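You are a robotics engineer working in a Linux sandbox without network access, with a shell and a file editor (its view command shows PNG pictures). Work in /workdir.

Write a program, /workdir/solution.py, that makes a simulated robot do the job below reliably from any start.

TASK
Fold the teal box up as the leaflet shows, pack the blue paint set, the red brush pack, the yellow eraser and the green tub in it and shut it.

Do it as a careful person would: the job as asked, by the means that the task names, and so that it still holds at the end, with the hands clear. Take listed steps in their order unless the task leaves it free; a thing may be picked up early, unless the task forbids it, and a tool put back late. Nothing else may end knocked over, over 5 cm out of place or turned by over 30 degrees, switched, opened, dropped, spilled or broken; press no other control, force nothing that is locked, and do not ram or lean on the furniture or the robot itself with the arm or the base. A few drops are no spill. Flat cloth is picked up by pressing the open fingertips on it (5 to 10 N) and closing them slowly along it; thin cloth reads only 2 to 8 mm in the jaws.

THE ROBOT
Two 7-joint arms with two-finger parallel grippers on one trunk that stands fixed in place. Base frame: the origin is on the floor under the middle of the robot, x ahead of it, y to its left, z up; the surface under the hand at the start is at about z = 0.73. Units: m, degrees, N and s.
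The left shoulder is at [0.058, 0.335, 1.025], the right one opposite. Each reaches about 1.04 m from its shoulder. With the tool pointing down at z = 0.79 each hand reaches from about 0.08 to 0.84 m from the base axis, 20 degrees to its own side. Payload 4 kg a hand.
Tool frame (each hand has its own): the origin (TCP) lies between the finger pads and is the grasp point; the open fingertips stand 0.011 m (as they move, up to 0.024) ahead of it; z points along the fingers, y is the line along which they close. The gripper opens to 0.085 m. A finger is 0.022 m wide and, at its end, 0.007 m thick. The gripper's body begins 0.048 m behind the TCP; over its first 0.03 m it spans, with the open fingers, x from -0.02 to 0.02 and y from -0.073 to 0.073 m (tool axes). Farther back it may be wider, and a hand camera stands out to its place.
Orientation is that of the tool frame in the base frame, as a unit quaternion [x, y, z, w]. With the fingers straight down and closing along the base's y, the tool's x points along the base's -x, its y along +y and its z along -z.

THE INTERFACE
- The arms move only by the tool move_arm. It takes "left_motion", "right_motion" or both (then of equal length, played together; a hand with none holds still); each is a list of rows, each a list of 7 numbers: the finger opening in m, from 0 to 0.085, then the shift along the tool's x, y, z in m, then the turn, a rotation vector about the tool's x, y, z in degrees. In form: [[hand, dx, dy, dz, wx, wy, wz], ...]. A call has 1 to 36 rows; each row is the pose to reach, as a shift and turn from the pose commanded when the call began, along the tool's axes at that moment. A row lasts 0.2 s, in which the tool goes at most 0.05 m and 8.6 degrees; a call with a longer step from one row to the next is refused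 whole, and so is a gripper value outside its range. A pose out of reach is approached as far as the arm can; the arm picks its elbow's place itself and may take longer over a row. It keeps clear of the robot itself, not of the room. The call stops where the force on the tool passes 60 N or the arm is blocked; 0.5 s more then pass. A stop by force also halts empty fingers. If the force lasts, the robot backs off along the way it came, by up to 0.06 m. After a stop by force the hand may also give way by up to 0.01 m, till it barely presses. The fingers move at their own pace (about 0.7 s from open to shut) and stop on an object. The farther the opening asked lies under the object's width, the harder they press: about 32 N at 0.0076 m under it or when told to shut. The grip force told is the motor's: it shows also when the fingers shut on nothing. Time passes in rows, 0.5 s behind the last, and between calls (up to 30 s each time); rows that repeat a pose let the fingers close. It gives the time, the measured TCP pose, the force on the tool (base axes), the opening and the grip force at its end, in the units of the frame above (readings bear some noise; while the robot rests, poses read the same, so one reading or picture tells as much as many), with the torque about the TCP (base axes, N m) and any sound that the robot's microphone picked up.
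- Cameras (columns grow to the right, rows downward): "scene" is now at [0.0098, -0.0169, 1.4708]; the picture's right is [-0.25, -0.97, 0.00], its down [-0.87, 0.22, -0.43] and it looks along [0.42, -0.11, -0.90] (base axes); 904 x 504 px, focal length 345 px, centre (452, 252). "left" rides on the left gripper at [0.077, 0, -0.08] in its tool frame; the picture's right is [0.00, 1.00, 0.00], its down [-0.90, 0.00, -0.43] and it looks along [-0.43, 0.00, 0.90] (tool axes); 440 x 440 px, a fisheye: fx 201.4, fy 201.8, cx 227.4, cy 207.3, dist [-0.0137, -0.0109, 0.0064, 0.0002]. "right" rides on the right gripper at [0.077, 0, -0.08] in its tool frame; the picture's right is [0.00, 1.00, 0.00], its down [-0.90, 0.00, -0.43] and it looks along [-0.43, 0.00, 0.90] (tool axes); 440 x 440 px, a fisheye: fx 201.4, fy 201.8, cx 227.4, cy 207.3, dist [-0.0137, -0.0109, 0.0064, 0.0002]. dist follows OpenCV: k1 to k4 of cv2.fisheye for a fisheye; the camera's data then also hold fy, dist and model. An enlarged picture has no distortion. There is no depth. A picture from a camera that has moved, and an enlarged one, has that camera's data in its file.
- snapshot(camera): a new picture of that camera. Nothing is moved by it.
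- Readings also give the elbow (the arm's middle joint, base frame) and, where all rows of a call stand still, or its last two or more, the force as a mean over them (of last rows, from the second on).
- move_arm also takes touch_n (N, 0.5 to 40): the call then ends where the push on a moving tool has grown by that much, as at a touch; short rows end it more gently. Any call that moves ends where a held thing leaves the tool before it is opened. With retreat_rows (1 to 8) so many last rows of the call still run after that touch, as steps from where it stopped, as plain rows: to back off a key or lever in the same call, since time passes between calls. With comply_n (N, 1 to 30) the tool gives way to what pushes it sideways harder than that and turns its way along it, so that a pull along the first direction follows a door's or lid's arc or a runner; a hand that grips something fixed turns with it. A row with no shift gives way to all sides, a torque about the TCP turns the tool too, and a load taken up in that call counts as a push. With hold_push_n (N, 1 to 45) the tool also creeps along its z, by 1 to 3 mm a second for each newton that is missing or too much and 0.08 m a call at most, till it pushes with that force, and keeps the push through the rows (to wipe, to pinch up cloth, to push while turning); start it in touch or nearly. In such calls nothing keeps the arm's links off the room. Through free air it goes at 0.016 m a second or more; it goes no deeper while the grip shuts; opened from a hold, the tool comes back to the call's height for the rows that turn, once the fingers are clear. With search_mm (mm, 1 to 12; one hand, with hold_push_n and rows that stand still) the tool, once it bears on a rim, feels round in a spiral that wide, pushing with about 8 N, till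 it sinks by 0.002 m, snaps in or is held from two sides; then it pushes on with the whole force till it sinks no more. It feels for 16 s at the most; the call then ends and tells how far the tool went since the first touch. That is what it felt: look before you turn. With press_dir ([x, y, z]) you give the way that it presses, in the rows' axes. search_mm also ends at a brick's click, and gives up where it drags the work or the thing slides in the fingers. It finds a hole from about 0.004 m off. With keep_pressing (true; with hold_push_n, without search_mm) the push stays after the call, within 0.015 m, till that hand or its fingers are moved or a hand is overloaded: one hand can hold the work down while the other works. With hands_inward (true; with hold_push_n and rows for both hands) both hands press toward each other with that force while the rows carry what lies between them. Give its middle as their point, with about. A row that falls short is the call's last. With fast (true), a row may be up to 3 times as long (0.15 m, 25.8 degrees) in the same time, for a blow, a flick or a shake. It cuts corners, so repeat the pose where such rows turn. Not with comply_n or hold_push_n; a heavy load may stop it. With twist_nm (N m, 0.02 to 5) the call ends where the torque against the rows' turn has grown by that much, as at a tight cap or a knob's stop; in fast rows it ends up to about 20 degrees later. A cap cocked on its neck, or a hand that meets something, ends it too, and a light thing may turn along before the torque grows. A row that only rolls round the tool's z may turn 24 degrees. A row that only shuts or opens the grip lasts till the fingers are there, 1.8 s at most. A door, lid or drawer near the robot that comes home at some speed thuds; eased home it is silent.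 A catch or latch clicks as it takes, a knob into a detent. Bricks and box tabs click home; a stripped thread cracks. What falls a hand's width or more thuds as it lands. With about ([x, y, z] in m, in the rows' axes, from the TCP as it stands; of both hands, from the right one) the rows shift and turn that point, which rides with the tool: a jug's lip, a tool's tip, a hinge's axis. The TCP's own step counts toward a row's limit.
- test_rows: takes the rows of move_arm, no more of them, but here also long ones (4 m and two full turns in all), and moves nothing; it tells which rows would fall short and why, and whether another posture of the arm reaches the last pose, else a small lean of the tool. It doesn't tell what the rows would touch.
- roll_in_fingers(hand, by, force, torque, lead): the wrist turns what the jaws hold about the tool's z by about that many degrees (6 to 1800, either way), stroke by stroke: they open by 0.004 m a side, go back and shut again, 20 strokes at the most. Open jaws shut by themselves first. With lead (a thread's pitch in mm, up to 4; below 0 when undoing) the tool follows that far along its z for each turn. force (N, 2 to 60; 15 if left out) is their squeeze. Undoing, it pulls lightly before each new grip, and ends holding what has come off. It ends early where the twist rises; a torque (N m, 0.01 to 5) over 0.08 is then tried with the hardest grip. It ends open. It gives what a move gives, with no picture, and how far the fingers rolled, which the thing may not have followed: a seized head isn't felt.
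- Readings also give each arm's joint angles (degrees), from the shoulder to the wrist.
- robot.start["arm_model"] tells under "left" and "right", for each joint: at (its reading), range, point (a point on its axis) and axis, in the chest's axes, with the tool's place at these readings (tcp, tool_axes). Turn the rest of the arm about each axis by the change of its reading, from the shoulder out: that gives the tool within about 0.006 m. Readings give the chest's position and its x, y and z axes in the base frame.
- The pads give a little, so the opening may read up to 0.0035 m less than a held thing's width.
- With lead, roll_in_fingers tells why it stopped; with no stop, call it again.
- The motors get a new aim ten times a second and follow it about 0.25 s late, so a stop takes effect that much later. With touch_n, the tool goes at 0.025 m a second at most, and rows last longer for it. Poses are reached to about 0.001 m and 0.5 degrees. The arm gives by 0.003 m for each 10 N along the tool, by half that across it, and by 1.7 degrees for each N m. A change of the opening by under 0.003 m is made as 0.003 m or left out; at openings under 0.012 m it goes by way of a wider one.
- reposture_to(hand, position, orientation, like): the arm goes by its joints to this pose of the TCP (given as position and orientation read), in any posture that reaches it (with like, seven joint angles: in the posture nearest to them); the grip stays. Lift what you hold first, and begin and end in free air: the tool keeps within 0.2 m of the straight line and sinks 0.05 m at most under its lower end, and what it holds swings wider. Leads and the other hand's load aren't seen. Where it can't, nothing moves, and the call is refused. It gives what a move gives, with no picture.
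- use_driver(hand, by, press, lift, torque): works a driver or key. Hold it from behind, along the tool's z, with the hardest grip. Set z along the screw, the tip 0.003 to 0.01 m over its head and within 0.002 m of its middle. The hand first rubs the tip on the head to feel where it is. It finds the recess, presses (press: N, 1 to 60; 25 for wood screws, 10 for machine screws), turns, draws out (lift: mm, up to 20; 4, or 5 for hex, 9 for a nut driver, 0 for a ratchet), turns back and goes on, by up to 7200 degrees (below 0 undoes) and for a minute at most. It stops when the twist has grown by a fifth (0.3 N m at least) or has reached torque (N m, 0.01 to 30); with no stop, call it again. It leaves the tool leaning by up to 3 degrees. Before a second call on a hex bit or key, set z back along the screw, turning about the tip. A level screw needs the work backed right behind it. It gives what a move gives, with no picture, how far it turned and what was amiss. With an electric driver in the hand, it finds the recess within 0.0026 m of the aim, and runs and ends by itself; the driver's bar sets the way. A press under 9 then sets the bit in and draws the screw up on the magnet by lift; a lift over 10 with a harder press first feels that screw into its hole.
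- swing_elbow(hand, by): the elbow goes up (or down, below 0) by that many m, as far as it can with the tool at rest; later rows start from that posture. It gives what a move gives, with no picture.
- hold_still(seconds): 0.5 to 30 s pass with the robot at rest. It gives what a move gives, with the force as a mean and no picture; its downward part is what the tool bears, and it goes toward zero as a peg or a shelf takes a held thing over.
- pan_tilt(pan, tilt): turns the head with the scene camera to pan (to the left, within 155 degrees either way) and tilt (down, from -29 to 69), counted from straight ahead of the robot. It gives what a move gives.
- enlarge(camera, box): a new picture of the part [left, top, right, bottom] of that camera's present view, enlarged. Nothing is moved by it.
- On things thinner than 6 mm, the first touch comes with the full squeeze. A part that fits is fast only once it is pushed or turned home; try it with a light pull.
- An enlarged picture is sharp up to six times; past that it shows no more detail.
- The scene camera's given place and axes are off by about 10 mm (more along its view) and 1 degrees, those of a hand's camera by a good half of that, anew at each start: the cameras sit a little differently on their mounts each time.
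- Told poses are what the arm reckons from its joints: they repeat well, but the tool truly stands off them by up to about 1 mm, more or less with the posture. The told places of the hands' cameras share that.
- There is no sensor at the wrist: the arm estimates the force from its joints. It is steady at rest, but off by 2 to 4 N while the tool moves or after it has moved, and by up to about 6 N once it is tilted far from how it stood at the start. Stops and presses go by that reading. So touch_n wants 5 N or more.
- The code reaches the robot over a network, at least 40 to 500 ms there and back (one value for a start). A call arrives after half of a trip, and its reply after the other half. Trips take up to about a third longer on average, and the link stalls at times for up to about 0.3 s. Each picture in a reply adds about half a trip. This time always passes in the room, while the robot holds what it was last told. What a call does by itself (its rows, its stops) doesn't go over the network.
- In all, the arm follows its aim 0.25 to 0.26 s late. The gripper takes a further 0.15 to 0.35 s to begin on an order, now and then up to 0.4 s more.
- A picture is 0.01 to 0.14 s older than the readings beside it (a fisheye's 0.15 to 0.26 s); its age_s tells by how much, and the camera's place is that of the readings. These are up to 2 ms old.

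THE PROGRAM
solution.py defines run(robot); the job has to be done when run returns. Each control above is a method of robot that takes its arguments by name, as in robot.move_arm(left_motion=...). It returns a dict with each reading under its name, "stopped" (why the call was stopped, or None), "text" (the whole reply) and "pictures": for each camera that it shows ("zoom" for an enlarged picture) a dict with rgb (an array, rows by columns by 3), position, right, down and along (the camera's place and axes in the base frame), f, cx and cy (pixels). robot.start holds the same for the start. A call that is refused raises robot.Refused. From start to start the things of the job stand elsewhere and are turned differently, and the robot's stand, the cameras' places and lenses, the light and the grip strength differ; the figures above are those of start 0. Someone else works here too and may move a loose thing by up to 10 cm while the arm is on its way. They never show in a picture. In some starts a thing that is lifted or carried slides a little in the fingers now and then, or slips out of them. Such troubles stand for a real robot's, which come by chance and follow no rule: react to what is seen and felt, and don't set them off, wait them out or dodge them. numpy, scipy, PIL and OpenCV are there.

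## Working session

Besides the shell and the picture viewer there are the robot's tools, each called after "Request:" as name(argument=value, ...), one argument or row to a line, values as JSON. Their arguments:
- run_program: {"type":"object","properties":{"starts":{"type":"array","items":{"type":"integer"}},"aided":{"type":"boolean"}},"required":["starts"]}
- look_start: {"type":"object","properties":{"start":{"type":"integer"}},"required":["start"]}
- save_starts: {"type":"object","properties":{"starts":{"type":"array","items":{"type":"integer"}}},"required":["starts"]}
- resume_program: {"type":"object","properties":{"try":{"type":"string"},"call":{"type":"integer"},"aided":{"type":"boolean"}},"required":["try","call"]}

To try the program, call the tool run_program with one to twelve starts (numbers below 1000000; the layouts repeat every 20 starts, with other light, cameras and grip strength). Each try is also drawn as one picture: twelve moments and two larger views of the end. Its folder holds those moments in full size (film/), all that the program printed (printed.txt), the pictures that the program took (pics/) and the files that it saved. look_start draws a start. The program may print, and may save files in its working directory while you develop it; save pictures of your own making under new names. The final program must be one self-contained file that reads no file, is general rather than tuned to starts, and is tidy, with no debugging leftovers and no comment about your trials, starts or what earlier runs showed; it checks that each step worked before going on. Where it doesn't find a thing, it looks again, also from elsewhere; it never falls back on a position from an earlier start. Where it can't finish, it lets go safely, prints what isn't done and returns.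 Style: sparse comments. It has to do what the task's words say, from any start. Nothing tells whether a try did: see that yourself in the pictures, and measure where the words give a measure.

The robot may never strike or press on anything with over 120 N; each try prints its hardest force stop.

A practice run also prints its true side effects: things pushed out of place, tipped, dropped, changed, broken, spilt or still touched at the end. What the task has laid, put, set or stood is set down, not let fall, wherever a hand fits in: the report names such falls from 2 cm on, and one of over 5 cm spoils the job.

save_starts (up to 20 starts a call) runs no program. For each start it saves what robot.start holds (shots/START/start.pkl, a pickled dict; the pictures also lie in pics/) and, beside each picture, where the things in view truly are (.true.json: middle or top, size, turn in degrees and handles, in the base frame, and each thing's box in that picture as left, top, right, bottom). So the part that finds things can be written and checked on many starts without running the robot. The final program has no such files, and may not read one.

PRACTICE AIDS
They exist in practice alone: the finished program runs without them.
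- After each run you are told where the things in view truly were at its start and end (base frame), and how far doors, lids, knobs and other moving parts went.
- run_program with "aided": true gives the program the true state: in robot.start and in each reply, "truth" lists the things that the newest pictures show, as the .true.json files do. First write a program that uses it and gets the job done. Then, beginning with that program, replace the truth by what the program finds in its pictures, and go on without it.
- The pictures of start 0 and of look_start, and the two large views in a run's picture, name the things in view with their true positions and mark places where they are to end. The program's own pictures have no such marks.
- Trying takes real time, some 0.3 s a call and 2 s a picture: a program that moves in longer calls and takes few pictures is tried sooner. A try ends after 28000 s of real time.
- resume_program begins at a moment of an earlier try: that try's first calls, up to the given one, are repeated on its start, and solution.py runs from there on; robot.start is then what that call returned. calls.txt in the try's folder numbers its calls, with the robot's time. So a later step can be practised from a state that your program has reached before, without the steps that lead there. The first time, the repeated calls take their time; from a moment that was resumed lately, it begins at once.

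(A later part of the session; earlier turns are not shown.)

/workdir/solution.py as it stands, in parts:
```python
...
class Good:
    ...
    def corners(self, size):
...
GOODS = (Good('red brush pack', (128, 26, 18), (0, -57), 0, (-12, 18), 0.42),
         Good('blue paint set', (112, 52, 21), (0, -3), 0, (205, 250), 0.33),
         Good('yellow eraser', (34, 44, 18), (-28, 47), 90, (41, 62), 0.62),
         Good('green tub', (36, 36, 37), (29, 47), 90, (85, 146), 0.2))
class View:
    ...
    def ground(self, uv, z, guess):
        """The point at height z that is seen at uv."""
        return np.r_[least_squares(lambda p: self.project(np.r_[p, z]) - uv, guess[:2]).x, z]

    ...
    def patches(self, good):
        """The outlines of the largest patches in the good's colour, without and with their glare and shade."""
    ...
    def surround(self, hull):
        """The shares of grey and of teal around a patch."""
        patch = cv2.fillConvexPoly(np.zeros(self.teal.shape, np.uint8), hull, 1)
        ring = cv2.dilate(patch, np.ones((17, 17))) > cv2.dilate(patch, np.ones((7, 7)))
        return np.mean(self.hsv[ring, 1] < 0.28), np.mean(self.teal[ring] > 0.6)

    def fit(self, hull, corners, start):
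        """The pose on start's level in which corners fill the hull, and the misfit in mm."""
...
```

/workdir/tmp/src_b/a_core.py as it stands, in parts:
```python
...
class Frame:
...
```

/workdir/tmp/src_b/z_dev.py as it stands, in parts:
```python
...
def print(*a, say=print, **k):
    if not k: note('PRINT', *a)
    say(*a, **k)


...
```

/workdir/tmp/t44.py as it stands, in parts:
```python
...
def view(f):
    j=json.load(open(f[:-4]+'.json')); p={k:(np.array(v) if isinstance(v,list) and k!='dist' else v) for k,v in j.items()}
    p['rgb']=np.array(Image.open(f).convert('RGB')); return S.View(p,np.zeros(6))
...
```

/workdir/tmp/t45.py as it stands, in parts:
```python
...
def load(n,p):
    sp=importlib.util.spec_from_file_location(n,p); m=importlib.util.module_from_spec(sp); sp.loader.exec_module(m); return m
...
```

```bash
cd /workdir; for d in runs/078_*; do echo "$d: $(cat $d/printed.txt | tr '\n' '|')"; done; head -5 runs/078_start126/calls.txt | cut -c1-300; grep -il "leaves\|slip\|thud" runs/078_*/calls.txt; ls runs/078_start126
```

```text
runs/078_start124: The box is folded, packed and shut.|
runs/078_start125: The box is folded, packed and shut.|
runs/078_start126: The box is folded, packed and shut.|
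runs/078_start127: The box is folded, packed and shut.|
runs/078_start128: The box is folded, packed and shut.|
runs/078_start129: The box is folded, packed and shut.|
runs/078_start133: The box is folded, packed and shut.|
1 1.6 s move_arm
2 11.2 s reposture_to
3 24.6 s reposture_to
4 25.7 s pan_tilt
5 25.8 s snapshot
calls.txt
film
film.png
pics
printed.txt
solution.py
```

Request:
run_program(
  starts=[130,131,132,134,135,136,137],
)

```text
start 130: the program ran to its end; ended at 876 s after 360 calls; force stops 0; side effects: none; picture: runs/079_start130/film.png
truly, at the start (base frame, m): teal box middle [0.537, -0.136, 0.731], turned -156.0 degrees; blue paint set middle [0.537, 0.238, 0.752], turned 142.0 degrees; teal box inside top [0.538, -0.138, 0.733], turned -156.0 degrees; red brush pack middle [0.483, 0.168, 0.751], turned 142.0 degrees; yellow eraser middle [0.629, 0.289, 0.751], turned 142.0 degrees; green tub middle [0.562, 0.34, 0.76], turned 142.0 degrees; teal box right front ear middle [0.393, -0.077, 0.731], turned to -0.0 degrees (shut 90.0, open 0.0); teal box front wall middle [0.491, -0.033, 0.731], turned to -0.0 degrees (shut 90.0, open 0.0); teal box right side middle [0.439, -0.18, 0.731], turned to -0.0 degrees (shut 90.0, open 0.0); teal box wall top middle [0.479, -0.007, 0.731], turned to -0.0 degrees (shut 90.0, open 0.0); teal box inner wall middle [0.468, 0.019, 0.731], turned to -0.0 degrees (shut 90.0, open 0.0); starter goods board middle [0.544, 0.247, 0.736], turned 142.0 degrees; teal box left front ear middle [0.589, 0.01, 0.731], turned to -0.0 degrees (shut 90.0, open 0.0); teal box left side middle [0.635, -0.092, 0.731], turned to -0.0 degrees (shut 90.0, open 0.0); teal box right back ear middle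 [0.485, -0.282, 0.731], turned to 0.0 degrees (shut 90.0, open 0.0); teal box back wall middle [0.583, -0.238, 0.731], turned to -0.0 degrees (shut 90.0, open 0.0)
truly, at the end (base frame, m): teal box middle [0.501, -0.195, 0.731], turned 172.0 degrees; blue paint set middle [0.5, -0.198, 0.743], turned 171.0 degrees; teal box inside top [0.501, -0.196, 0.733], turned 172.0 degrees; red brush pack middle [0.491, -0.254, 0.742], turned 172.0 degrees; yellow eraser middle [0.484, -0.145, 0.742], turned 172.0 degrees; green tub middle [0.539, -0.153, 0.751], turned 46.0 degrees; teal box wall top middle [0.512, -0.112, 0.782], turned to 91.5 degrees (shut 90.0, open 0.0); teal box front wall middle [0.513, -0.109, 0.757], turned to 89.4 degrees (shut 90.0, open 0.0); teal box inner wall middle [0.512, -0.116, 0.757], turned to 87.7 degrees (shut 90.0, open 0.0); teal box lid flap middle [0.511, -0.12, 0.758], turned to 86.5 degrees (shut 90.0, open 0.0); teal box right front ear middle [0.46, -0.105, 0.757], turned to 89.6 degrees (shut 90.0, open 0.0); teal box back wall middle [0.489, -0.281, 0.757], turned to 88.0 degrees (shut 90.0, open 0.0); teal box left back ear middle [0.542, -0.285, 0.757], turned to 89.7 degrees (shut 90.0, open 0.0); teal box right back ear middle [0.437, -0.27, 0.757], turned to 89.7 degrees (shut 90.0, open 0.0); teal box lid middle [0.5, -0.201, 0.781], turned to 93.3 degrees (shut 90.0, open 0.0); teal box left lid wing middle [0.577, -0.209, 0.761], turned to 88.0 degrees (shut 90.0, open 0.0)
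truly, parts that move: teal box right front ear turns from 90 (shut) to 0 (open) degrees: -0 at the start, -27.9 to 152.8 on the way, 89.6 at the end; teal box front wall turns from 90 (shut) to 0 (open) degrees: -0 at the start, -0.1 to 90.6 on the way, 89.4 at the end; teal box right side turns from 90 (shut) to 0 (open) degrees: -0 at the start, -0 to 146.8 on the way, 89.8 at the end; teal box wall top turns from 90 (shut) to 0 (open) degrees: -0 at the start, -1.5 to 95.2 on the way, 91.5 at the end; teal box inner wall turns from 90 (shut) to 0 (open) degrees: -0 at the start, -0 to 109.4 on the way, 87.7 at the end; teal box left front ear turns from 90 (shut) to 0 (open) degrees: -0 at the start, -27.9 to 148.7 on the way, 89.6 at the end; teal box left side turns from 90 (shut) to 0 (open) degrees: -0 at the start, -0 to 146.8 on the way, 89.8 at the end; teal box right back ear turns from 90 (shut) to 0 (open) degrees: 0 at the start, -27.9 to 152.9 on the way, 89.7 at the end
The box is folded, packed and shut.

start 131: the program ran to its end; ended at 850 s after 374 calls; force stops 0; side effects: none; picture: runs/079_start131/film.png
truly, at the start (base frame, m): teal box middle [0.552, -0.187, 0.731], turned 142.0 degrees; blue paint set middle [0.643, 0.187, 0.752], turned 77.0 degrees; teal box inside top [0.551, -0.189, 0.733], turned 142.0 degrees; red brush pack middle [0.557, 0.206, 0.751], turned 77.0 degrees; yellow eraser middle [0.728, 0.124, 0.751], turned 77.0 degrees; green tub middle [0.746, 0.206, 0.76], turned 77.0 degrees; starter goods board middle [0.654, 0.184, 0.736], turned 77.0 degrees; teal box right side middle [0.468, -0.121, 0.731], turned to 0.0 degrees (shut 90.0, open 0.0); teal box right back ear middle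 [0.399, -0.209, 0.731], turned to 0.0 degrees (shut 90.0, open 0.0); teal box right front ear middle [0.538, -0.033, 0.731], turned to -0.0 degrees (shut 90.0, open 0.0); teal box back wall middle [0.482, -0.276, 0.731], turned to -0.0 degrees (shut 90.0, open 0.0); teal box front wall middle [0.622, -0.099, 0.731], turned to -0.0 degrees (shut 90.0, open 0.0); teal box right lid wing middle [0.338, -0.302, 0.731], turned to 0.0 degrees (shut 90.0, open 0.0); teal box wall top middle [0.64, -0.077, 0.731], turned to -0.0 degrees (shut 90.0, open 0.0); teal box inner wall middle [0.657, -0.054, 0.731], turned to -0.0 degrees (shut 90.0, open 0.0); teal box left side middle [0.636, -0.254, 0.731], turned to -0.0 degrees (shut 90.0, open 0.0)
truly, at the end (base frame, m): teal box middle [0.502, -0.194, 0.731], turned 172.0 degrees; blue paint set middle [0.505, -0.198, 0.743], turned -8.0 degrees; teal box inside top [0.502, -0.196, 0.733], turned 172.0 degrees; red brush pack middle [0.495, -0.254, 0.742], turned -8.0 degrees; yellow eraser middle [0.482, -0.146, 0.742], turned -9.0 degrees; green tub middle [0.538, -0.154, 0.751], turned 83.0 degrees; teal box wall top middle [0.514, -0.112, 0.783], turned to 89.9 degrees (shut 90.0, open 0.0); teal box front wall middle [0.515, -0.108, 0.757], turned to 89.4 degrees (shut 90.0, open 0.0); teal box inner wall middle [0.514, -0.116, 0.757], turned to 89.3 degrees (shut 90.0, open 0.0); teal box lid flap middle [0.513, -0.119, 0.757], turned to 88.5 degrees (shut 90.0, open 0.0); teal box right front ear middle [0.462, -0.104, 0.757], turned to 89.6 degrees (shut 90.0, open 0.0); teal box back wall middle [0.49, -0.28, 0.757], turned to 90.0 degrees (shut 90.0, open 0.0); teal box right back ear middle [0.437, -0.269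, 0.757], turned to 89.6 degrees (shut 90.0, open 0.0); teal box left back ear middle [0.543, -0.285, 0.757], turned to 89.6 degrees (shut 90.0, open 0.0); teal box lid middle [0.501, -0.199, 0.78], turned to 91.7 degrees (shut 90.0, open 0.0); teal box left lid wing middle [0.579, -0.208, 0.76], turned to 87.9 degrees (shut 90.0, open 0.0)
truly, parts that move: teal box right side turns from 90 (shut) to 0 (open) degrees: 0 at the start, 0 to 146.7 on the way, 89.2 at the end; teal box right back ear turns from 90 (shut) to 0 (open) degrees: 0 at the start, -27.9 to 155.2 on the way, 89.6 at the end; teal box right front ear turns from 90 (shut) to 0 (open) degrees: -0 at the start, -27.9 to 151.4 on the way, 89.6 at the end; teal box back wall turns from 90 (shut) to 0 (open) degrees: -0 at the start, -1.2 to 90.5 on the way, 90 at the end; teal box front wall turns from 90 (shut) to 0 (open) degrees: -0 at the start, -0.1 to 90.6 on the way, 89.4 at the end; teal box right lid wing turns from 90 (shut) to 0 (open) degrees: 0 at the start, 0 to 145.8 on the way, 87.4 at the end; teal box wall top turns from 90 (shut) to 0 (open) degrees: -0 at the start, -1.5 to 92.4 on the way, 89.9 at the end; teal box inner wall turns from 90 (shut) to 0 (open) degrees: -0 at the start, -0 to 109.5 on the way, 89.3 at the end
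The box is folded, packed and shut.

start 132: the program ran to its end; ended at 867 s after 375 calls; force stops 0; side effects: blue paint set was let fall 2 cm into its place; picture: runs/079_start132/film.png
truly, at the start (base frame, m): teal box middle [0.511, -0.265, 0.731], turned -156.0 degrees; blue paint set middle [0.472, 0.223, 0.752], turned 3.0 degrees; teal box inside top [0.512, -0.267, 0.733], turned -156.0 degrees; red brush pack middle [0.468, 0.311, 0.751], turned 3.0 degrees; yellow eraser middle [0.435, 0.124, 0.751], turned 3.0 degrees; green tub middle [0.519, 0.128, 0.76], turned 3.0 degrees; teal box left side middle [0.609, -0.221, 0.731], turned to -0.0 degrees (shut 90.0, open 0.0); teal box back wall middle [0.557, -0.368, 0.731], turned to -0.0 degrees (shut 90.0, open 0.0); teal box front wall middle [0.465, -0.163, 0.731], turned to -0.0 degrees (shut 90.0, open 0.0); teal box left back ear middle [0.655, -0.323, 0.731], turned to 0.0 degrees (shut 90.0, open 0.0); teal box right side middle [0.413, -0.31, 0.731], turned to -0.0 degrees (shut 90.0, open 0.0); teal box left front ear middle [0.562, -0.119, 0.731], turned to -0.0 degrees (shut 90.0, open 0.0); teal box wall top middle [0.453, -0.137, 0.731], turned to -0.0 degrees (shut 90.0, open 0.0); teal box right back ear middle [0.46, -0.411, 0.731], turned to 0.0 degrees (shut 90.0, open 0.0); teal box inner wall middle [0.441, -0.111, 0.731], turned to -0.0 degrees (shut 90.0, open 0.0); teal box right front ear middle [0.367, -0.207, 0.731], turned to -0.0 degrees (shut 90.0, open 0.0)
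truly, at the end (base frame, m): teal box middle [0.454, -0.194, 0.731], turned 180.0 degrees; blue paint set middle [0.462, -0.197, 0.743], turned -2.0 degrees; teal box inside top [0.454, -0.196, 0.733], turned 180.0 degrees; red brush pack middle [0.452, -0.254, 0.742], turned -1.0 degrees; yellow eraser middle [0.426, -0.147, 0.742], turned -1.0 degrees; green tub middle [0.484, -0.152, 0.752], turned 169.0 degrees; teal box wall top middle [0.455, -0.111, 0.782], turned to 90.8 degrees (shut 90.0, open 0.0); teal box front wall middle [0.455, -0.108, 0.757], turned to 89.4 degrees (shut 90.0, open 0.0); teal box inner wall middle [0.455, -0.115, 0.757], turned to 88.4 degrees (shut 90.0, open 0.0); teal box lid flap middle [0.455, -0.119, 0.756], turned to 87.4 degrees (shut 90.0, open 0.0); teal box right front ear middle [0.402, -0.111, 0.757], turned to 89.6 degrees (shut 90.0, open 0.0); teal box back wall middle [0.453, -0.281, 0.757], turned to 89.1 degrees (shut 90.0, open 0.0); teal box right back ear middle [0.4, -0.277, 0.757], turned to 89.6 degrees (shut 90.0, open 0.0); teal box left back ear middle [0.506, -0.278, 0.757], turned to 89.5 degrees (shut 90.0, open 0.0); teal box lid middle [0.454, -0.2, 0.78], turned to 92.6 degrees (shut 90.0, open 0.0); teal box right lid wing middle [0.376, -0.197, 0.76], turned to 88.0 degrees (shut 90.0, open 0.0)
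truly, parts that move: teal box left side turns from 90 (shut) to 0 (open) degrees: -0 at the start, -0 to 149.2 on the way, 89.2 at the end; teal box back wall turns from 90 (shut) to 0 (open) degrees: -0 at the start, -0 to 90.5 on the way, 89.1 at the end; teal box front wall turns from 90 (shut) to 0 (open) degrees: -0 at the start, -0.1 to 90.6 on the way, 89.4 at the end; teal box left back ear turns from 90 (shut) to 0 (open) degrees: 0 at the start, -38.3 to 155.6 on the way, 89.5 at the end; teal box right side turns from 90 (shut) to 0 (open) degrees: -0 at the start, -0 to 147.9 on the way, 89.8 at the end; teal box left front ear turns from 90 (shut) to 0 (open) degrees: -0 at the start, -38.3 to 149.7 on the way, 89.6 at the end; teal box wall top turns from 90 (shut) to 0 (open) degrees: -0 at the start, -1.5 to 96 on the way, 90.8 at the end; teal box right back ear turns from 90 (shut) to 0 (open) degrees: 0 at the start, -33 to 154.1 on the way, 89.6 at the end
The box is folded, packed and shut.

start 134: the program ran to its end; ended at 776 s after 341 calls; force stops 0; side effects: none; picture: runs/079_start134/film.png
truly, at the start (base frame, m): teal box middle [0.56, -0.168, 0.731], turned -172.0 degrees; blue paint set middle [0.656, 0.193, 0.752], turned -76.0 degrees; teal box inside top [0.56, -0.17, 0.733], turned -172.0 degrees; red brush pack middle [0.741, 0.215, 0.751], turned -76.0 degrees; yellow eraser middle [0.551, 0.209, 0.751], turned -76.0 degrees; green tub middle [0.572, 0.128, 0.76], turned -76.0 degrees; teal box front wall middle [0.544, -0.057, 0.731], turned to -0.0 degrees (shut 90.0, open 0.0); teal box right side middle [0.453, -0.183, 0.731], turned to -0.0 degrees (shut 90.0, open 0.0); starter goods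 board middle [0.644, 0.19, 0.736], turned -76.0 degrees; teal box right front ear middle [0.438, -0.071, 0.731], turned to -0.0 degrees (shut 90.0, open 0.0); teal box wall top middle [0.54, -0.028, 0.731], turned to -0.0 degrees (shut 90.0, open 0.0); teal box inner wall middle [0.536, 0.0, 0.731], turned to -0.0 degrees (shut 90.0, open 0.0); teal box left side middle [0.666, -0.154, 0.731], turned to -0.0 degrees (shut 90.0, open 0.0); teal box back wall middle [0.575, -0.279, 0.731], turned to -0.0 degrees (shut 90.0, open 0.0); teal box left front ear middle [0.65, -0.042, 0.731], turned to -0.0 degrees (shut 90.0, open 0.0); teal box right back ear middle [0.469, -0.293, 0.731], turned to 0.0 degrees (shut 90.0, open 0.0)
truly, at the end (base frame, m): teal box middle [0.457, -0.197, 0.731], turned 178.0 degrees; blue paint set middle [0.459, -0.199, 0.743], turned -3.0 degrees; teal box inside top [0.457, -0.199, 0.733], turned 178.0 degrees; red brush pack middle [0.456, -0.254, 0.742], turned -2.0 degrees; yellow eraser middle [0.433, -0.151, 0.742], turned 178.0 degrees; green tub middle [0.489, -0.154, 0.751], turned -79.0 degrees; teal box wall top middle [0.46, -0.114, 0.782], turned to 91.6 degrees (shut 90.0, open 0.0); teal box front wall middle [0.46, -0.11, 0.757], turned to 89.4 degrees (shut 90.0, open 0.0); teal box inner wall middle [0.46, -0.118, 0.757], turned to 87.6 degrees (shut 90.0, open 0.0); teal box lid flap middle [0.46, -0.122, 0.759], turned to 86.6 degrees (shut 90.0, open 0.0); teal box right front ear middle [0.408, -0.112, 0.757], turned to 89.6 degrees (shut 90.0, open 0.0); teal box back wall middle [0.454, -0.285, 0.757], turned to 87.8 degrees (shut 90.0, open 0.0); teal box left back ear middle [0.507, -0.283, 0.757], turned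 to 89.6 degrees (shut 90.0, open 0.0); teal box right back ear middle [0.401, -0.279, 0.757], turned to 89.6 degrees (shut 90.0, open 0.0); teal box lid middle [0.457, -0.204, 0.781], turned to 93.2 degrees (shut 90.0, open 0.0); teal box left lid wing middle [0.535, -0.204, 0.761], turned to 87.9 degrees (shut 90.0, open 0.0)
truly, parts that move: teal box front wall turns from 90 (shut) to 0 (open) degrees: -0 at the start, -0.1 to 90.6 on the way, 89.4 at the end; teal box right side turns from 90 (shut) to 0 (open) degrees: -0 at the start, -0 to 146.8 on the way, 89.5 at the end; teal box right front ear turns from 90 (shut) to 0 (open) degrees: -0 at the start, -27.9 to 150.7 on the way, 89.6 at the end; teal box wall top turns from 90 (shut) to 0 (open) degrees: -0 at the start, -1.6 to 92.9 on the way, 91.6 at the end; teal box inner wall turns from 90 (shut) to 0 (open) degrees: -0 at the start, -0 to 109.6 on the way, 87.6 at the end; teal box left side turns from 90 (shut) to 0 (open) degrees: -0 at the start, -0 to 146.9 on the way, 89.5 at the end; teal box back wall turns from 90 (shut) to 0 (open) degrees: -0 at the start, -1.2 to 90.5 on the way, 87.8 at the end; teal box left front ear turns from 90 (shut) to 0 (open) degrees: -0 at the start, -28.2 to 149.2 on the way, 89.6 at the end
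The box is folded, packed and shut.

start 135: the program ran to its end; ended at 786 s after 344 calls; force stops 0; side effects: none; picture: runs/079_start135/film.png
truly, at the start (base frame, m): teal box middle [0.504, -0.079, 0.732], turned 175.0 degrees; blue paint set middle [0.431, 0.241, 0.753], turned 144.0 degrees; teal box inside top [0.504, -0.08, 0.733], turned 175.0 degrees; red brush pack middle [0.379, 0.17, 0.752], turned 144.0 degrees; yellow eraser middle [0.522, 0.294, 0.752], turned 144.0 degrees; green tub middle [0.454, 0.344, 0.761], turned 144.0 degrees; starter goods board middle [0.438, 0.25, 0.737], turned 144.0 degrees; teal box right side middle [0.397, -0.069, 0.732], turned to 0.0 degrees (shut 90.0, open 0.0); teal box right back ear middle [0.387, -0.18, 0.732], turned to 0.0 degrees (shut 90.0, open 0.0); teal box back wall middle [0.494, -0.191, 0.732], turned to -0.0 degrees (shut 90.0, open 0.0); teal box right front ear middle [0.408, 0.043, 0.732], turned to -0.0 degrees (shut 90.0, open 0.0); teal box front wall middle [0.514, 0.033, 0.732], turned to 0.0 degrees (shut 90.0, open 0.0); teal box left side middle [0.611, -0.089, 0.732], turned to -0.0 degrees (shut 90.0, open 0.0); teal box left back ear middle [0.6, -0.2, 0.732], turned to 0.0 degrees (shut 90.0, open 0.0); teal box right lid wing middle [0.387, -0.292, 0.731], turned to 0.0 degrees (shut 90.0, open 0.0); teal box lid middle [0.484, -0.297, 0.732], turned to 0.0 degrees (shut 90.0, open 0.0)
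truly, at the end (base frame, m): teal box middle [0.459, -0.179, 0.731], turned 178.0 degrees; blue paint set middle [0.457, -0.183, 0.743], turned 178.0 degrees; teal box inside top [0.459, -0.181, 0.733], turned 178.0 degrees; red brush pack middle [0.458, -0.239, 0.742], turned 178.0 degrees; yellow eraser middle [0.432, -0.133, 0.742], turned 178.0 degrees; green tub middle [0.488, -0.134, 0.751], turned 141.0 degrees; teal box wall top middle [0.461, -0.095, 0.782], turned to 90.8 degrees (shut 90.0, open 0.0); teal box front wall middle [0.461, -0.092, 0.757], turned to 89.4 degrees (shut 90.0, open 0.0); teal box inner wall middle [0.461, -0.099, 0.757], turned to 88.4 degrees (shut 90.0, open 0.0); teal box lid flap middle [0.461, -0.103, 0.758], turned to 87.7 degrees (shut 90.0, open 0.0); teal box right front ear middle [0.409, -0.094, 0.757], turned to 89.6 degrees (shut 90.0, open 0.0); teal box back wall middle [0.456, -0.266, 0.757], turned to 88.9 degrees (shut 90.0, open 0.0); teal box left back ear middle [0.509, -0.264, 0.757], turned to 89.5 degrees (shut 90.0, open 0.0); teal box right back ear middle [0.403, -0.261, 0.757], turned to 89.5 degrees (shut 90.0, open 0.0); teal box lid middle [0.459, -0.185, 0.781], turned to 92.3 degrees (shut 90.0, open 0.0); teal box right lid wing middle [0.381, -0.18, 0.761], turned to 87.9 degrees (shut 90.0, open 0.0)
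truly, parts that move: teal box right side turns from 90 (shut) to 0 (open) degrees: 0 at the start, 0 to 146.8 on the way, 89.3 at the end; teal box right back ear turns from 90 (shut) to 0 (open) degrees: 0 at the start, -27.9 to 154.2 on the way, 89.5 at the end; teal box back wall turns from 90 (shut) to 0 (open) degrees: -0 at the start, -0.7 to 90.5 on the way, 88.9 at the end; teal box right front ear turns from 90 (shut) to 0 (open) degrees: -0 at the start, -27.9 to 153.2 on the way, 89.6 at the end; teal box front wall turns from 90 (shut) to 0 (open) degrees: 0 at the start, -1.1 to 90.6 on the way, 89.4 at the end; teal box left side turns from 90 (shut) to 0 (open) degrees: -0 at the start, -0 to 148.4 on the way, 89.3 at the end; teal box left back ear turns from 90 (shut) to 0 (open) degrees: 0 at the start, -34.4 to 154.7 on the way, 89.5 at the end; teal box right lid wing turns from 90 (shut) to 0 (open) degrees: 0 at the start, 0 to 145.8 on the way, 87.9 at the end
The box is folded, packed and shut.

start 136: the program ran to its end; ended at 822 s after 360 calls; force stops 0; side effects: none; picture: runs/079_start136/film.png
truly, at the start (base frame, m): teal box middle [0.35, -0.144, 0.731], turned -156.0 degrees; blue paint set middle [0.463, 0.189, 0.752], turned -109.0 degrees; teal box inside top [0.351, -0.146, 0.733], turned -156.0 degrees; red brush pack middle [0.546, 0.16, 0.751], turned -109.0 degrees; yellow eraser middle [0.385, 0.261, 0.751], turned -109.0 degrees; green tub middle [0.357, 0.181, 0.76], turned -109.0 degrees; starter box leaflet middle [0.741, -0.124, 0.863], turned -94.0 degrees; teal box left side middle [0.449, -0.101, 0.731], turned to -0.0 degrees (shut 90.0, open 0.0); teal box left back ear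 middle [0.493, -0.204, 0.731], turned to 0.0 degrees (shut 90.0, open 0.0); starter goods board middle [0.452, 0.193, 0.736], turned -109.0 degrees; teal box left front ear middle [0.403, 0.002, 0.731], turned to -0.0 degrees (shut 90.0, open 0.0); teal box back wall middle [0.396, -0.247, 0.731], turned to -0.0 degrees (shut 90.0, open 0.0); teal box left lid wing middle [0.529, -0.309, 0.731], turned to 0.0 degrees (shut 90.0, open 0.0); teal box front wall middle [0.305, -0.042, 0.731], turned to -0.0 degrees (shut 90.0, open 0.0); teal box wall top middle [0.294, -0.015, 0.731], turned to -0.0 degrees (shut 90.0, open 0.0); teal box lid middle [0.439, -0.345, 0.731], turned to 0.0 degrees (shut 90.0, open 0.0)
truly, at the end (base frame, m): teal box middle [0.459, -0.196, 0.731], turned 179.0 degrees; blue paint set middle [0.46, -0.198, 0.743], turned 179.0 degrees; teal box inside top [0.459, -0.197, 0.733], turned 179.0 degrees; red brush pack middle [0.457, -0.253, 0.742], turned 179.0 degrees; yellow eraser middle [0.434, -0.148, 0.742], turned 179.0 degrees; green tub middle [0.49, -0.148, 0.751], turned -109.0 degrees; teal box wall top middle [0.46, -0.112, 0.782], turned to 91.7 degrees (shut 90.0, open 0.0); teal box front wall middle [0.46, -0.109, 0.757], turned to 89.4 degrees (shut 90.0, open 0.0); teal box inner wall middle [0.46, -0.116, 0.757], turned to 87.5 degrees (shut 90.0, open 0.0); teal box lid flap middle [0.46, -0.12, 0.757], turned to 87.9 degrees (shut 90.0, open 0.0); teal box right front ear middle [0.408, -0.112, 0.757], turned to 89.6 degrees (shut 90.0, open 0.0); teal box back wall middle [0.458, -0.283, 0.757], turned to 89.3 degrees (shut 90.0, open 0.0); teal box right back ear middle [0.405, -0.278, 0.757], turned to 90.0 degrees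 (shut 90.0, open 0.0); teal box left back ear middle [0.511, -0.279, 0.757], turned to 90.0 degrees (shut 90.0, open 0.0); teal box lid middle [0.459, -0.201, 0.78], turned to 92.2 degrees (shut 90.0, open 0.0); teal box right lid wing middle [0.381, -0.198, 0.761], turned to 88.0 degrees (shut 90.0, open 0.0)
truly, parts that move: teal box left side turns from 90 (shut) to 0 (open) degrees: -0 at the start, -0 to 146.8 on the way, 89.3 at the end; teal box left back ear turns from 90 (shut) to 0 (open) degrees: 0 at the start, -27.9 to 153.5 on the way, 90 at the end; teal box left front ear turns from 90 (shut) to 0 (open) degrees: -0 at the start, -27.9 to 149.1 on the way, 89.6 at the end; teal box back wall turns from 90 (shut) to 0 (open) degrees: -0 at the start, -0.9 to 90.5 on the way, 89.3 at the end; teal box left lid wing turns from 90 (shut) to 0 (open) degrees: 0 at the start, 0 to 147.7 on the way, 87.9 at the end; teal box front wall turns from 90 (shut) to 0 (open) degrees: -0 at the start, -0.1 to 90.6 on the way, 89.4 at the end; teal box wall top turns from 90 (shut) to 0 (open) degrees: -0 at the start, -1.6 to 92.1 on the way, 91.7 at the end; teal box lid turns from 90 (shut) to 0 (open) degrees: 0 at the start, 0 to 92.2 on the way, 92.2 at the end
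The box is folded, packed and shut.

start 137: the program ran to its end; ended at 825 s after 355 calls; force stops 0; side effects: none; picture: runs/079_start137/film.png
truly, at the start (base frame, m): teal box middle [0.498, -0.18, 0.731], turned -155.0 degrees; blue paint set middle [0.508, 0.255, 0.752], turned -22.0 degrees; teal box inside top [0.498, -0.181, 0.733], turned -155.0 degrees; red brush pack middle [0.541, 0.336, 0.751], turned -22.0 degrees; yellow eraser middle [0.432, 0.181, 0.751], turned -22.0 degrees; green tub middle [0.51, 0.149, 0.76], turned -22.0 degrees; starter goods board middle [0.503, 0.244, 0.736], turned -22.0 degrees; teal box front wall middle [0.451, -0.077, 0.731], turned to -0.0 degrees (shut 90.0, open 0.0); teal box wall top middle [0.439, -0.051, 0.731], turned to -0.0 degrees (shut 90.0, open 0.0); teal box right front ear middle [0.354, -0.122, 0.731], turned to -0.0 degrees (shut 90.0, open 0.0); teal box inner wall middle [0.427, -0.025, 0.731], turned to -0.0 degrees (shut 90.0, open 0.0); teal box right side middle [0.4, -0.224, 0.731], turned to -0.0 degrees (shut 90.0, open 0.0); teal box left front ear middle [0.548, -0.033, 0.731], turned to -0.0 degrees (shut 90.0, open 0.0); teal box left side middle [0.595, -0.135, 0.731], turned to -0.0 degrees (shut 90.0, open 0.0); teal box back wall middle [0.545, -0.282, 0.731], turned to -0.0 degrees (shut 90.0, open 0.0); teal box right back ear middle [0.447, -0.326, 0.731], turned to 0.0 degrees (shut 90.0, open 0.0)
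truly, at the end (base frame, m): teal box middle [0.456, -0.193, 0.731], turned -180.0 degrees; blue paint set middle [0.454, -0.196, 0.743], turned -1.0 degrees; teal box inside top [0.456, -0.195, 0.733], turned -180.0 degrees; red brush pack middle [0.455, -0.253, 0.742], turned 0.0 degrees; yellow eraser middle [0.427, -0.145, 0.742], turned -1.0 degrees; green tub middle [0.486, -0.146, 0.751], turned -19.0 degrees; teal box wall top middle [0.456, -0.109, 0.782], turned to 90.6 degrees (shut 90.0, open 0.0); teal box front wall middle [0.456, -0.106, 0.757], turned to 89.4 degrees (shut 90.0, open 0.0); teal box inner wall middle [0.456, -0.113, 0.757], turned to 88.6 degrees (shut 90.0, open 0.0); teal box lid flap middle [0.456, -0.116, 0.759], turned to 89.4 degrees (shut 90.0, open 0.0); teal box right front ear middle [0.404, -0.109, 0.757], turned to 89.6 degrees (shut 90.0, open 0.0); teal box back wall middle [0.457, -0.279, 0.757], turned to 90.1 degrees (shut 90.0, open 0.0); teal box left back ear middle [0.51, -0.276, 0.757], turned to 90.0 degrees (shut 90.0, open 0.0); teal box right back ear middle [0.403, -0.276, 0.757], turned to 90.0 degrees (shut 90.0, open 0.0); teal box lid middle [0.456, -0.198, 0.781], turned to 90.8 degrees (shut 90.0, open 0.0); teal box left lid wing middle [0.534, -0.195, 0.761], turned to 87.9 degrees (shut 90.0, open 0.0)
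truly, parts that move: teal box front wall turns from 90 (shut) to 0 (open) degrees: -0 at the start, -0.1 to 90.7 on the way, 89.4 at the end; teal box wall top turns from 90 (shut) to 0 (open) degrees: -0 at the start, -1.6 to 95.2 on the way, 90.6 at the end; teal box right front ear turns from 90 (shut) to 0 (open) degrees: -0 at the start, -32.4 to 152.9 on the way, 89.6 at the end; teal box inner wall turns from 90 (shut) to 0 (open) degrees: -0 at the start, -0 to 110 on the way, 88.6 at the end; teal box right side turns from 90 (shut) to 0 (open) degrees: -0 at the start, -0 to 147.8 on the way, 89.3 at the end; teal box left front ear turns from 90 (shut) to 0 (open) degrees: -0 at the start, -28.8 to 150 on the way, 89.6 at the end; teal box left side turns from 90 (shut) to 0 (open) degrees: -0 at the start, -0 to 147 on the way, 89.3 at the end; teal box back wall turns from 90 (shut) to 0 (open) degrees: -0 at the start, -1.1 to 90.5 on the way, 90.1 at the end
The box is folded, packed and shut.
```

```bash
cd /workdir; for d in runs/079_*; do echo "$d: $(cat $d/printed.txt | tr '\n' '|')"; done; cat tmp/mont113.py; ls runs/079_start132/pics | grep png | awk -F_ '$1>255' | tr '\n' ' '; sed -n 275,345p runs/079_start132/calls.txt | tr '\n' ';'
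```

```text
runs/079_start130: The box is folded, packed and shut.|
runs/079_start131: The box is folded, packed and shut.|
runs/079_start132: The box is folded, packed and shut.|
runs/079_start134: The box is folded, packed and shut.|
runs/079_start135: The box is folded, packed and shut.|
runs/079_start136: The box is folded, packed and shut.|
runs/079_start137: The box is folded, packed and shut.|
import sys,glob,os
from PIL import Image, ImageDraw
d=sys.argv[1]; lo,hi=int(sys.argv[2]),int(sys.argv[3]); out=sys.argv[4]
fs=[f for f in sorted(glob.glob(d+'/pics/*.png')) if lo<=int(os.path.basename(f)[:3])<=hi]
W=320; n=5
im=Image.new('RGB',(W*n,W*((len(fs)+n-1)//n)))
for i,f in enumerate(fs):
    a=Image.open(f).convert('RGB'); a.thumbnail((W,W))
    ImageDraw.Draw(a).text((3,3),os.path.basename(f),fill=(255,255,0))
    im.paste(a,(W*(i%n),W*(i//n)))
im.save(out); print(len(fs))
259_zoom.png 267_zoom.png 277_zoom.png 278_zoom.png 287_zoom.png 288_zoom.png 296_zoom.png 297_zoom.png 302_zoom.png 305_left.png 309_zoom.png 311_zoom.png 313_left.png 318_left.png 320_zoom.png 323_left.png 327_zoom.png 330_zoom.png 333_left.png 335_left.png 339_zoom.png 342_zoom.png 344_left.png 348_left.png 350_zoom.png 353_left.png 357_zoom.png 359_zoom.png 361_left.png 366_left.png 369_zoom.png 372_left.png 376_zoom.png 380_zoom.png 383_left.png 388_zoom.png 390_zoom.png 392_left.png 396_left.png 399_zoom.png 400_zoom.png 401_zoom.png 422_zoom.png 275 666.8 s snapshot;276 669.6 s move_arm;277 669.8 s enlarge;278 672.3 s reposture_to;279 673.7 s move_arm;280 673.9 s snapshot;281 676.2 s move_arm;282 678.5 s move_arm;283 680.5 s move_arm;284 680.6 s enlarge;285 683.6 s move_arm;286 685.1 s move_arm;287 685.3 s enlarge;288 687.3 s reposture_to;289 688.7 s move_arm;290 688.9 s snapshot;291 690.7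 s move_arm;292 690.9 s snapshot;293 693.0 s move_arm;294 695.3 s move_arm;295 697.0 s move_arm;296 697.2 s enlarge;297 701.3 s move_arm;298 701.5 s enlarge;299 703.0 s move_arm;300 703.2 s snapshot;301 704.3 s move_arm;302 707.5 s move_arm;303 710.2 s move_arm;304 710.3 s snapshot;305 712.8 s move_arm;306 713.0 s enlarge;307 719.2 s reposture_to;308 720.6 s move_arm;309 720.8 s snapshot;310 723.0 s move_arm;311 725.3 s move_arm;312 726.7 s move_arm;313 726.9 s enlarge;314 730.8 s move_arm;315 731.0 s enlarge;316 732.6 s move_arm;317 732.8 s snapshot;318 733.8 s move_arm;319 736.9 s move_arm;320 739.3 s move_arm;321 739.5 s snapshot;322 743.3 s move_arm;323 745.6 s reposture_to;324 745.8 s enlarge;325 752.5 s reposture_to;326 753.9 s move_arm;327 754.1 s snapshot;328 756.0 s move_arm;329 758.3 s move_arm;330 760.3 s move_arm;331 760.4 s enlarge;332 762.9 s move_arm;333 765.9 s move_arm;334 768.3 s reposture_to;335 768.5 s enlarge;336 775.2 s reposture_to;337 776.6 s move_arm;338 776.8 s snapshot;339 779.1 s move_arm;340 781.5 s move_arm;341 783.0 s move_arm;342 783.1 s enlarge;343 787.4 s move_arm;344 787.6 s enlarge;345 789.1 s move_arm;
```

View /workdir/runs/079_start132/film.png

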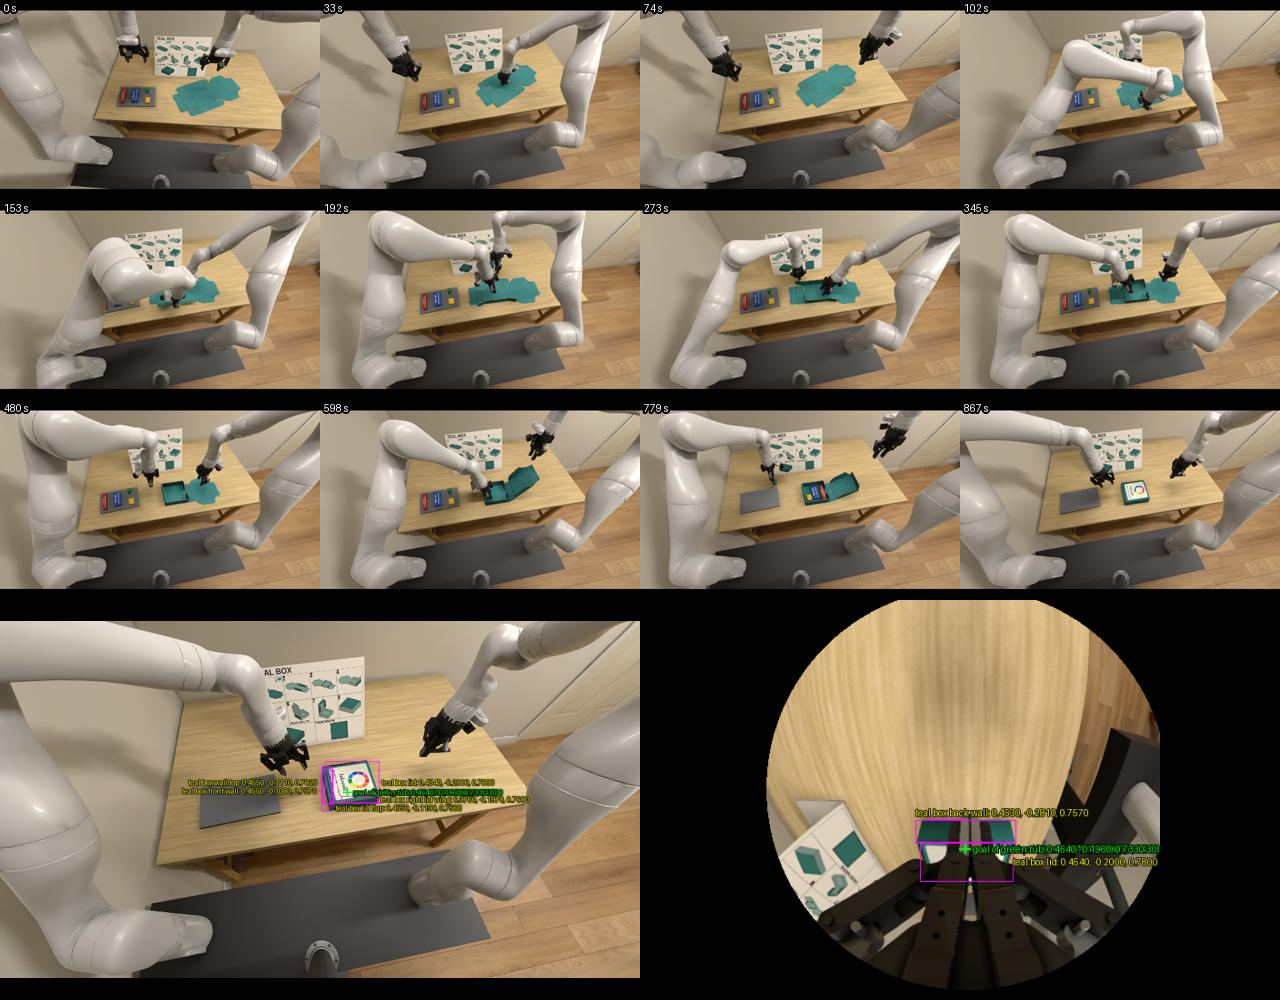

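```bash
cd /workdir && python3 tmp/mont113.py runs/079_start132 302 353 tmp/m.png; python3 - <<'E'
import json,glob
for f in sorted(glob.glob('/workdir/runs/079_start132/pics/3[0-5]*left.json')):
    j=json.load(open(f)); print(f[-14:], [round(x,4) for x in j['position']], [round(x,2) for x in j['along']])
E
```

```text
18
/305_left.json [0.5186, 0.3149, 0.9584] [-0.19, -0.01, -0.98]
/313_left.json [0.4962, -0.2535, 0.9235] [-0.19, -0.0, -0.98]
/318_left.json [0.4973, -0.2541, 0.9497] [-0.2, 0.0, -0.98]
/323_left.json [0.5505, 0.2282, 0.9382] [-0.43, -0.02, -0.9]
/333_left.json [0.558, 0.1367, 0.9388] [-0.43, -0.03, -0.9]
/335_left.json [0.5238, 0.1285, 0.9388] [-0.43, -0.02, -0.9]
/344_left.json [0.5298, -0.2001, 0.9019] [-0.43, 0.0, -0.9]
/348_left.json [0.5299, -0.2006, 0.9288] [-0.43, 0.0, -0.9]
/353_left.json [0.4386, 0.0488, 0.9405] [-0.01, 0.43, -0.9]
```

View /workdir/tmp/m.png

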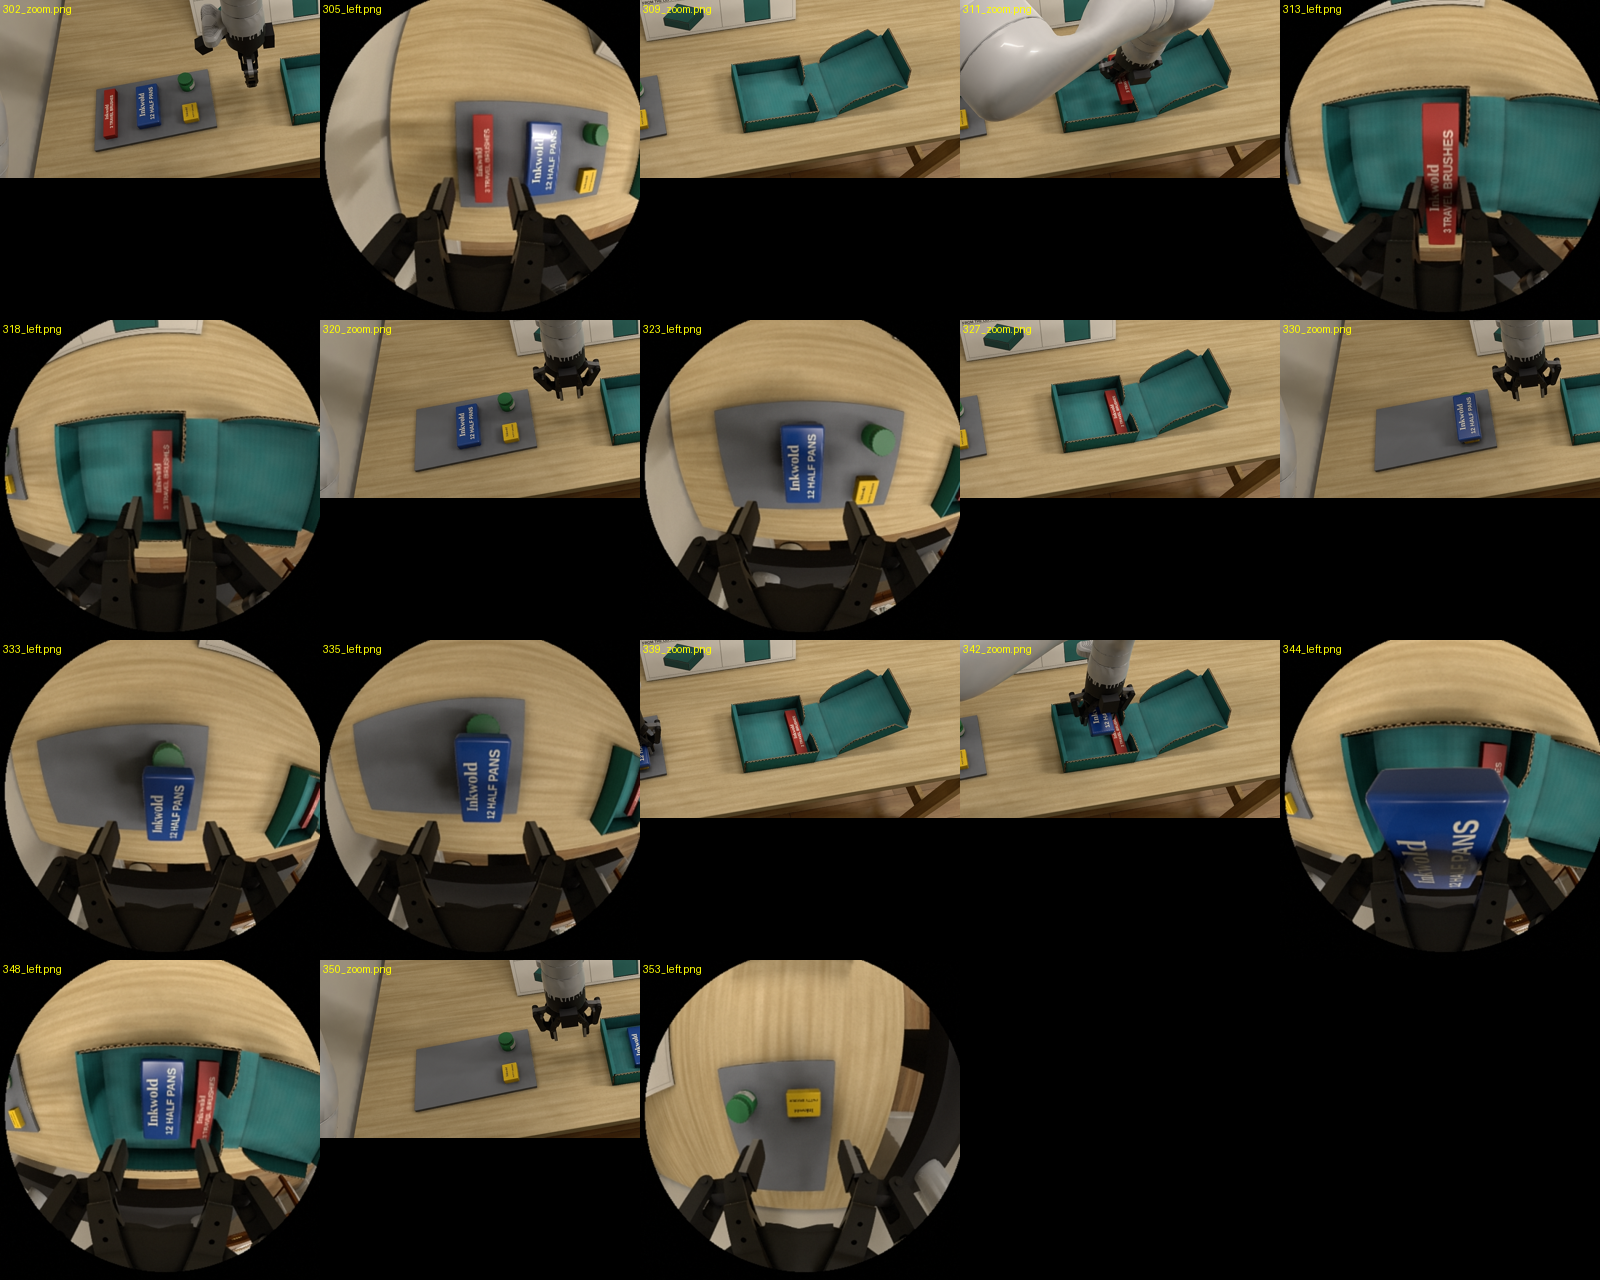

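```bash
cd /workdir && cat > tmp/t46.py <<'E'
import sys,json,glob,numpy as np
sys.path.insert(0,'/workdir')
import solution as S
from t44 import view
for f,gi in (('079_start132/pics/323_left',1),('079_start132/pics/330_zoom',1),('079_start132/pics/333_left',1),('079_start132/pics/335_left',1),('074_start37/pics/331_left',0),('079_start132/pics/305_left',0),('079_start132/pics/353_left',2),('079_start132/pics/372_left',3)):
    v=view('runs/%s.png'%f); g=S.GOODS[gi]; row=[]
    for level in (0,12,23,33,43):
        best=9,None
        for hull in v.patches(g):
            z=.73+level/1000; o=v.ground((hull.min(0)+hull.max(0))/2,z+g.size[2]/2000,v.eye+v.R[:,2]*.3)
            for yaw in (0,45,90,135):
                at,m=v.fit(hull,g.corners(g.size),S.Frame([*o[:2],z],yaw))
                if m<best[0]: best=m,at
        row.append('%d: %.1f %s'%(level,best[0],best[1] and best[1].o[:2].round(3)))
    print(f,g.name,[round(float(x),2) for x in v.surround(next(v.patches(g)))],' | '.join(row))
E
OMP_NUM_THREADS=1 python3 tmp/t46.py; sed -n '/^def tidy/,$p' src/a_core.py | head -5; grep -n "def go" -A48 src/a_core.py
```

```text
079_start132/pics/323_left blue paint set [1.0, 0.0] 0: 1.2 [0.465 0.228] | 12: 0.3 [0.469 0.228] | 23: 0.6 [0.473 0.227] | 33: 2.3 [0.474 0.227] | 43: 4.4 [0.474 0.227]
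079_start132/pics/330_zoom blue paint set [0.76, 0.01] 0: 2.3 [0.502 0.13 ] | 12: 1.6 [0.496 0.127] | 23: 1.1 [0.489 0.125] | 33: 0.9 [0.482 0.123] | 43: 0.8 [0.476 0.121]
079_start132/pics/333_left blue paint set [0.68, 0.03] 0: 4.7 [0.442 0.128] | 12: 2.0 [0.445 0.128] | 23: 1.4 [0.451 0.128] | 33: 1.6 [0.456 0.128] | 43: 2.6 [0.459 0.128]
079_start132/pics/335_left blue paint set [0.68, 0.06] 0: 6.7 [0.454 0.129] | 12: 3.5 [0.455 0.129] | 23: 1.2 [0.456 0.129] | 33: 1.2 [0.46  0.129] | 43: 1.9 [0.462 0.129]
074_start37/pics/331_left red brush pack [0.45, 0.11] 0: 4.4 [0.511 0.258] | 12: 1.8 [0.509 0.259] | 23: 0.4 [0.509 0.258] | 33: 0.5 [0.511 0.257] | 43: 1.7 [0.512 0.256]
079_start132/pics/305_left red brush pack [0.96, 0.0] 0: 2.2 [0.463 0.316] | 12: 0.4 [0.463 0.315] | 23: 0.4 [0.466 0.315] | 33: 1.1 [0.467 0.315] | 43: 2.7 [0.467 0.315]
079_start132/pics/353_left yellow eraser [1.0, 0.0] 0: 0.4 [0.439 0.133] | 12: 0.3 [0.438 0.128] | 23: 0.4 [0.438 0.123] | 33: 0.5 [0.438 0.119] | 43: 0.9 [0.438 0.115]
079_start132/pics/372_left green tub [1.0, 0.0] 0: 0.9 [0.523 0.138] | 12: 0.9 [0.523 0.133] | 23: 1.0 [0.523 0.128] | 33: 1.1 [0.523 0.123] | 43: 1.5 [0.523 0.118]
149:    def go(self, left=None, right=None, step=0.03, deg=8.0, carrying=False, **options):
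150-        """Returns False if the move ended at a touch or fell short."""
151-        paths = {h: p if isinstance(p, list) else [p] for h, p in zip(HANDS, (left, right)) if p is not None}
152-        for _ in range(40):
153-            rows, done = self.rows(paths, step, deg), 36
154-            why = self.play({h: r[:done] for h, r in rows.items()}, options)
155-            if why:
156-                row = re.search(r'row (\d+)', why)
157-                done = int(row.group(1)) - 1 if row else 0
158-                for h in paths:
159-                    self.cmd[h] = rows[h][min(done, len(rows[h]) - 1)]
160-                # A stop also takes the push off the hand that holds the box down.
161-                halted = HANDS if self.last['stopped'] else paths
162-                pressing = {h: [self.cmd[h]] for h in halted if h not in paths and self.lag(h)[2] > 3}
163-                self.sync(*halted)
164-                if pressing and self.play(self.rows(pressing, 0.006, deg), {}):
165-                    self.sync()
166-                if 'passed its limit' in why or 'blocked' in why:
167-                    raise Failed('an arm ran into something')
168-                # Card that springs off a finger is told as a held thing leaving the tool.
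169-                if carrying or 'left the tool' not in why:
170-                    return False
171-            paths = {h: r[done:] for h, r in rows.items()}
172-            if not any(paths.values()):
173-                return True
174-        return False
175-
176-    def move(self, h, path, **options):
177-        return self.go(**{h: path}, **options)
178-
179-    def both(self, pairs, **options):
180-        return self.go(**{h: [p[h] for p in pairs] for h in HANDS}, **options)
181-
182-    def joints(self, h, pose, swivel, seed):
183-        model = self.robot.start['arm_model'][h]
184-
185-        def misfit(q):
186-            R, t, places = np.eye(3), np.array(self.last['chest position']), []
187-            for point, axis, a in zip(np.array(model['point']), model['axis'], q - model['at']):
188-                places.append(R @ point + t)
189-                R = R @ turn(axis, a)
190-                t = places[-1] - R @ point
191-            twist = Rot.from_matrix(R @ np.transpose(model['tool_axes']) @ pose.R.T).as_rotvec()
192-            return np.r_[R @ model['tcp'] + t - pose.p, 0.3 * twist, 0.1 * (places[3] - elbow(h, pose, swivel))]
193-
194-        low, high = np.transpose(model['range'])
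195-        return least_squares(misfit, np.clip(seed, low + 4, high - 4), bounds=(low + 3, high - 3)).x
196-
197-    def reposture(self, h, pose, swivel, seed=(0, 40, 0, 90, 0, 60, 0)):
```

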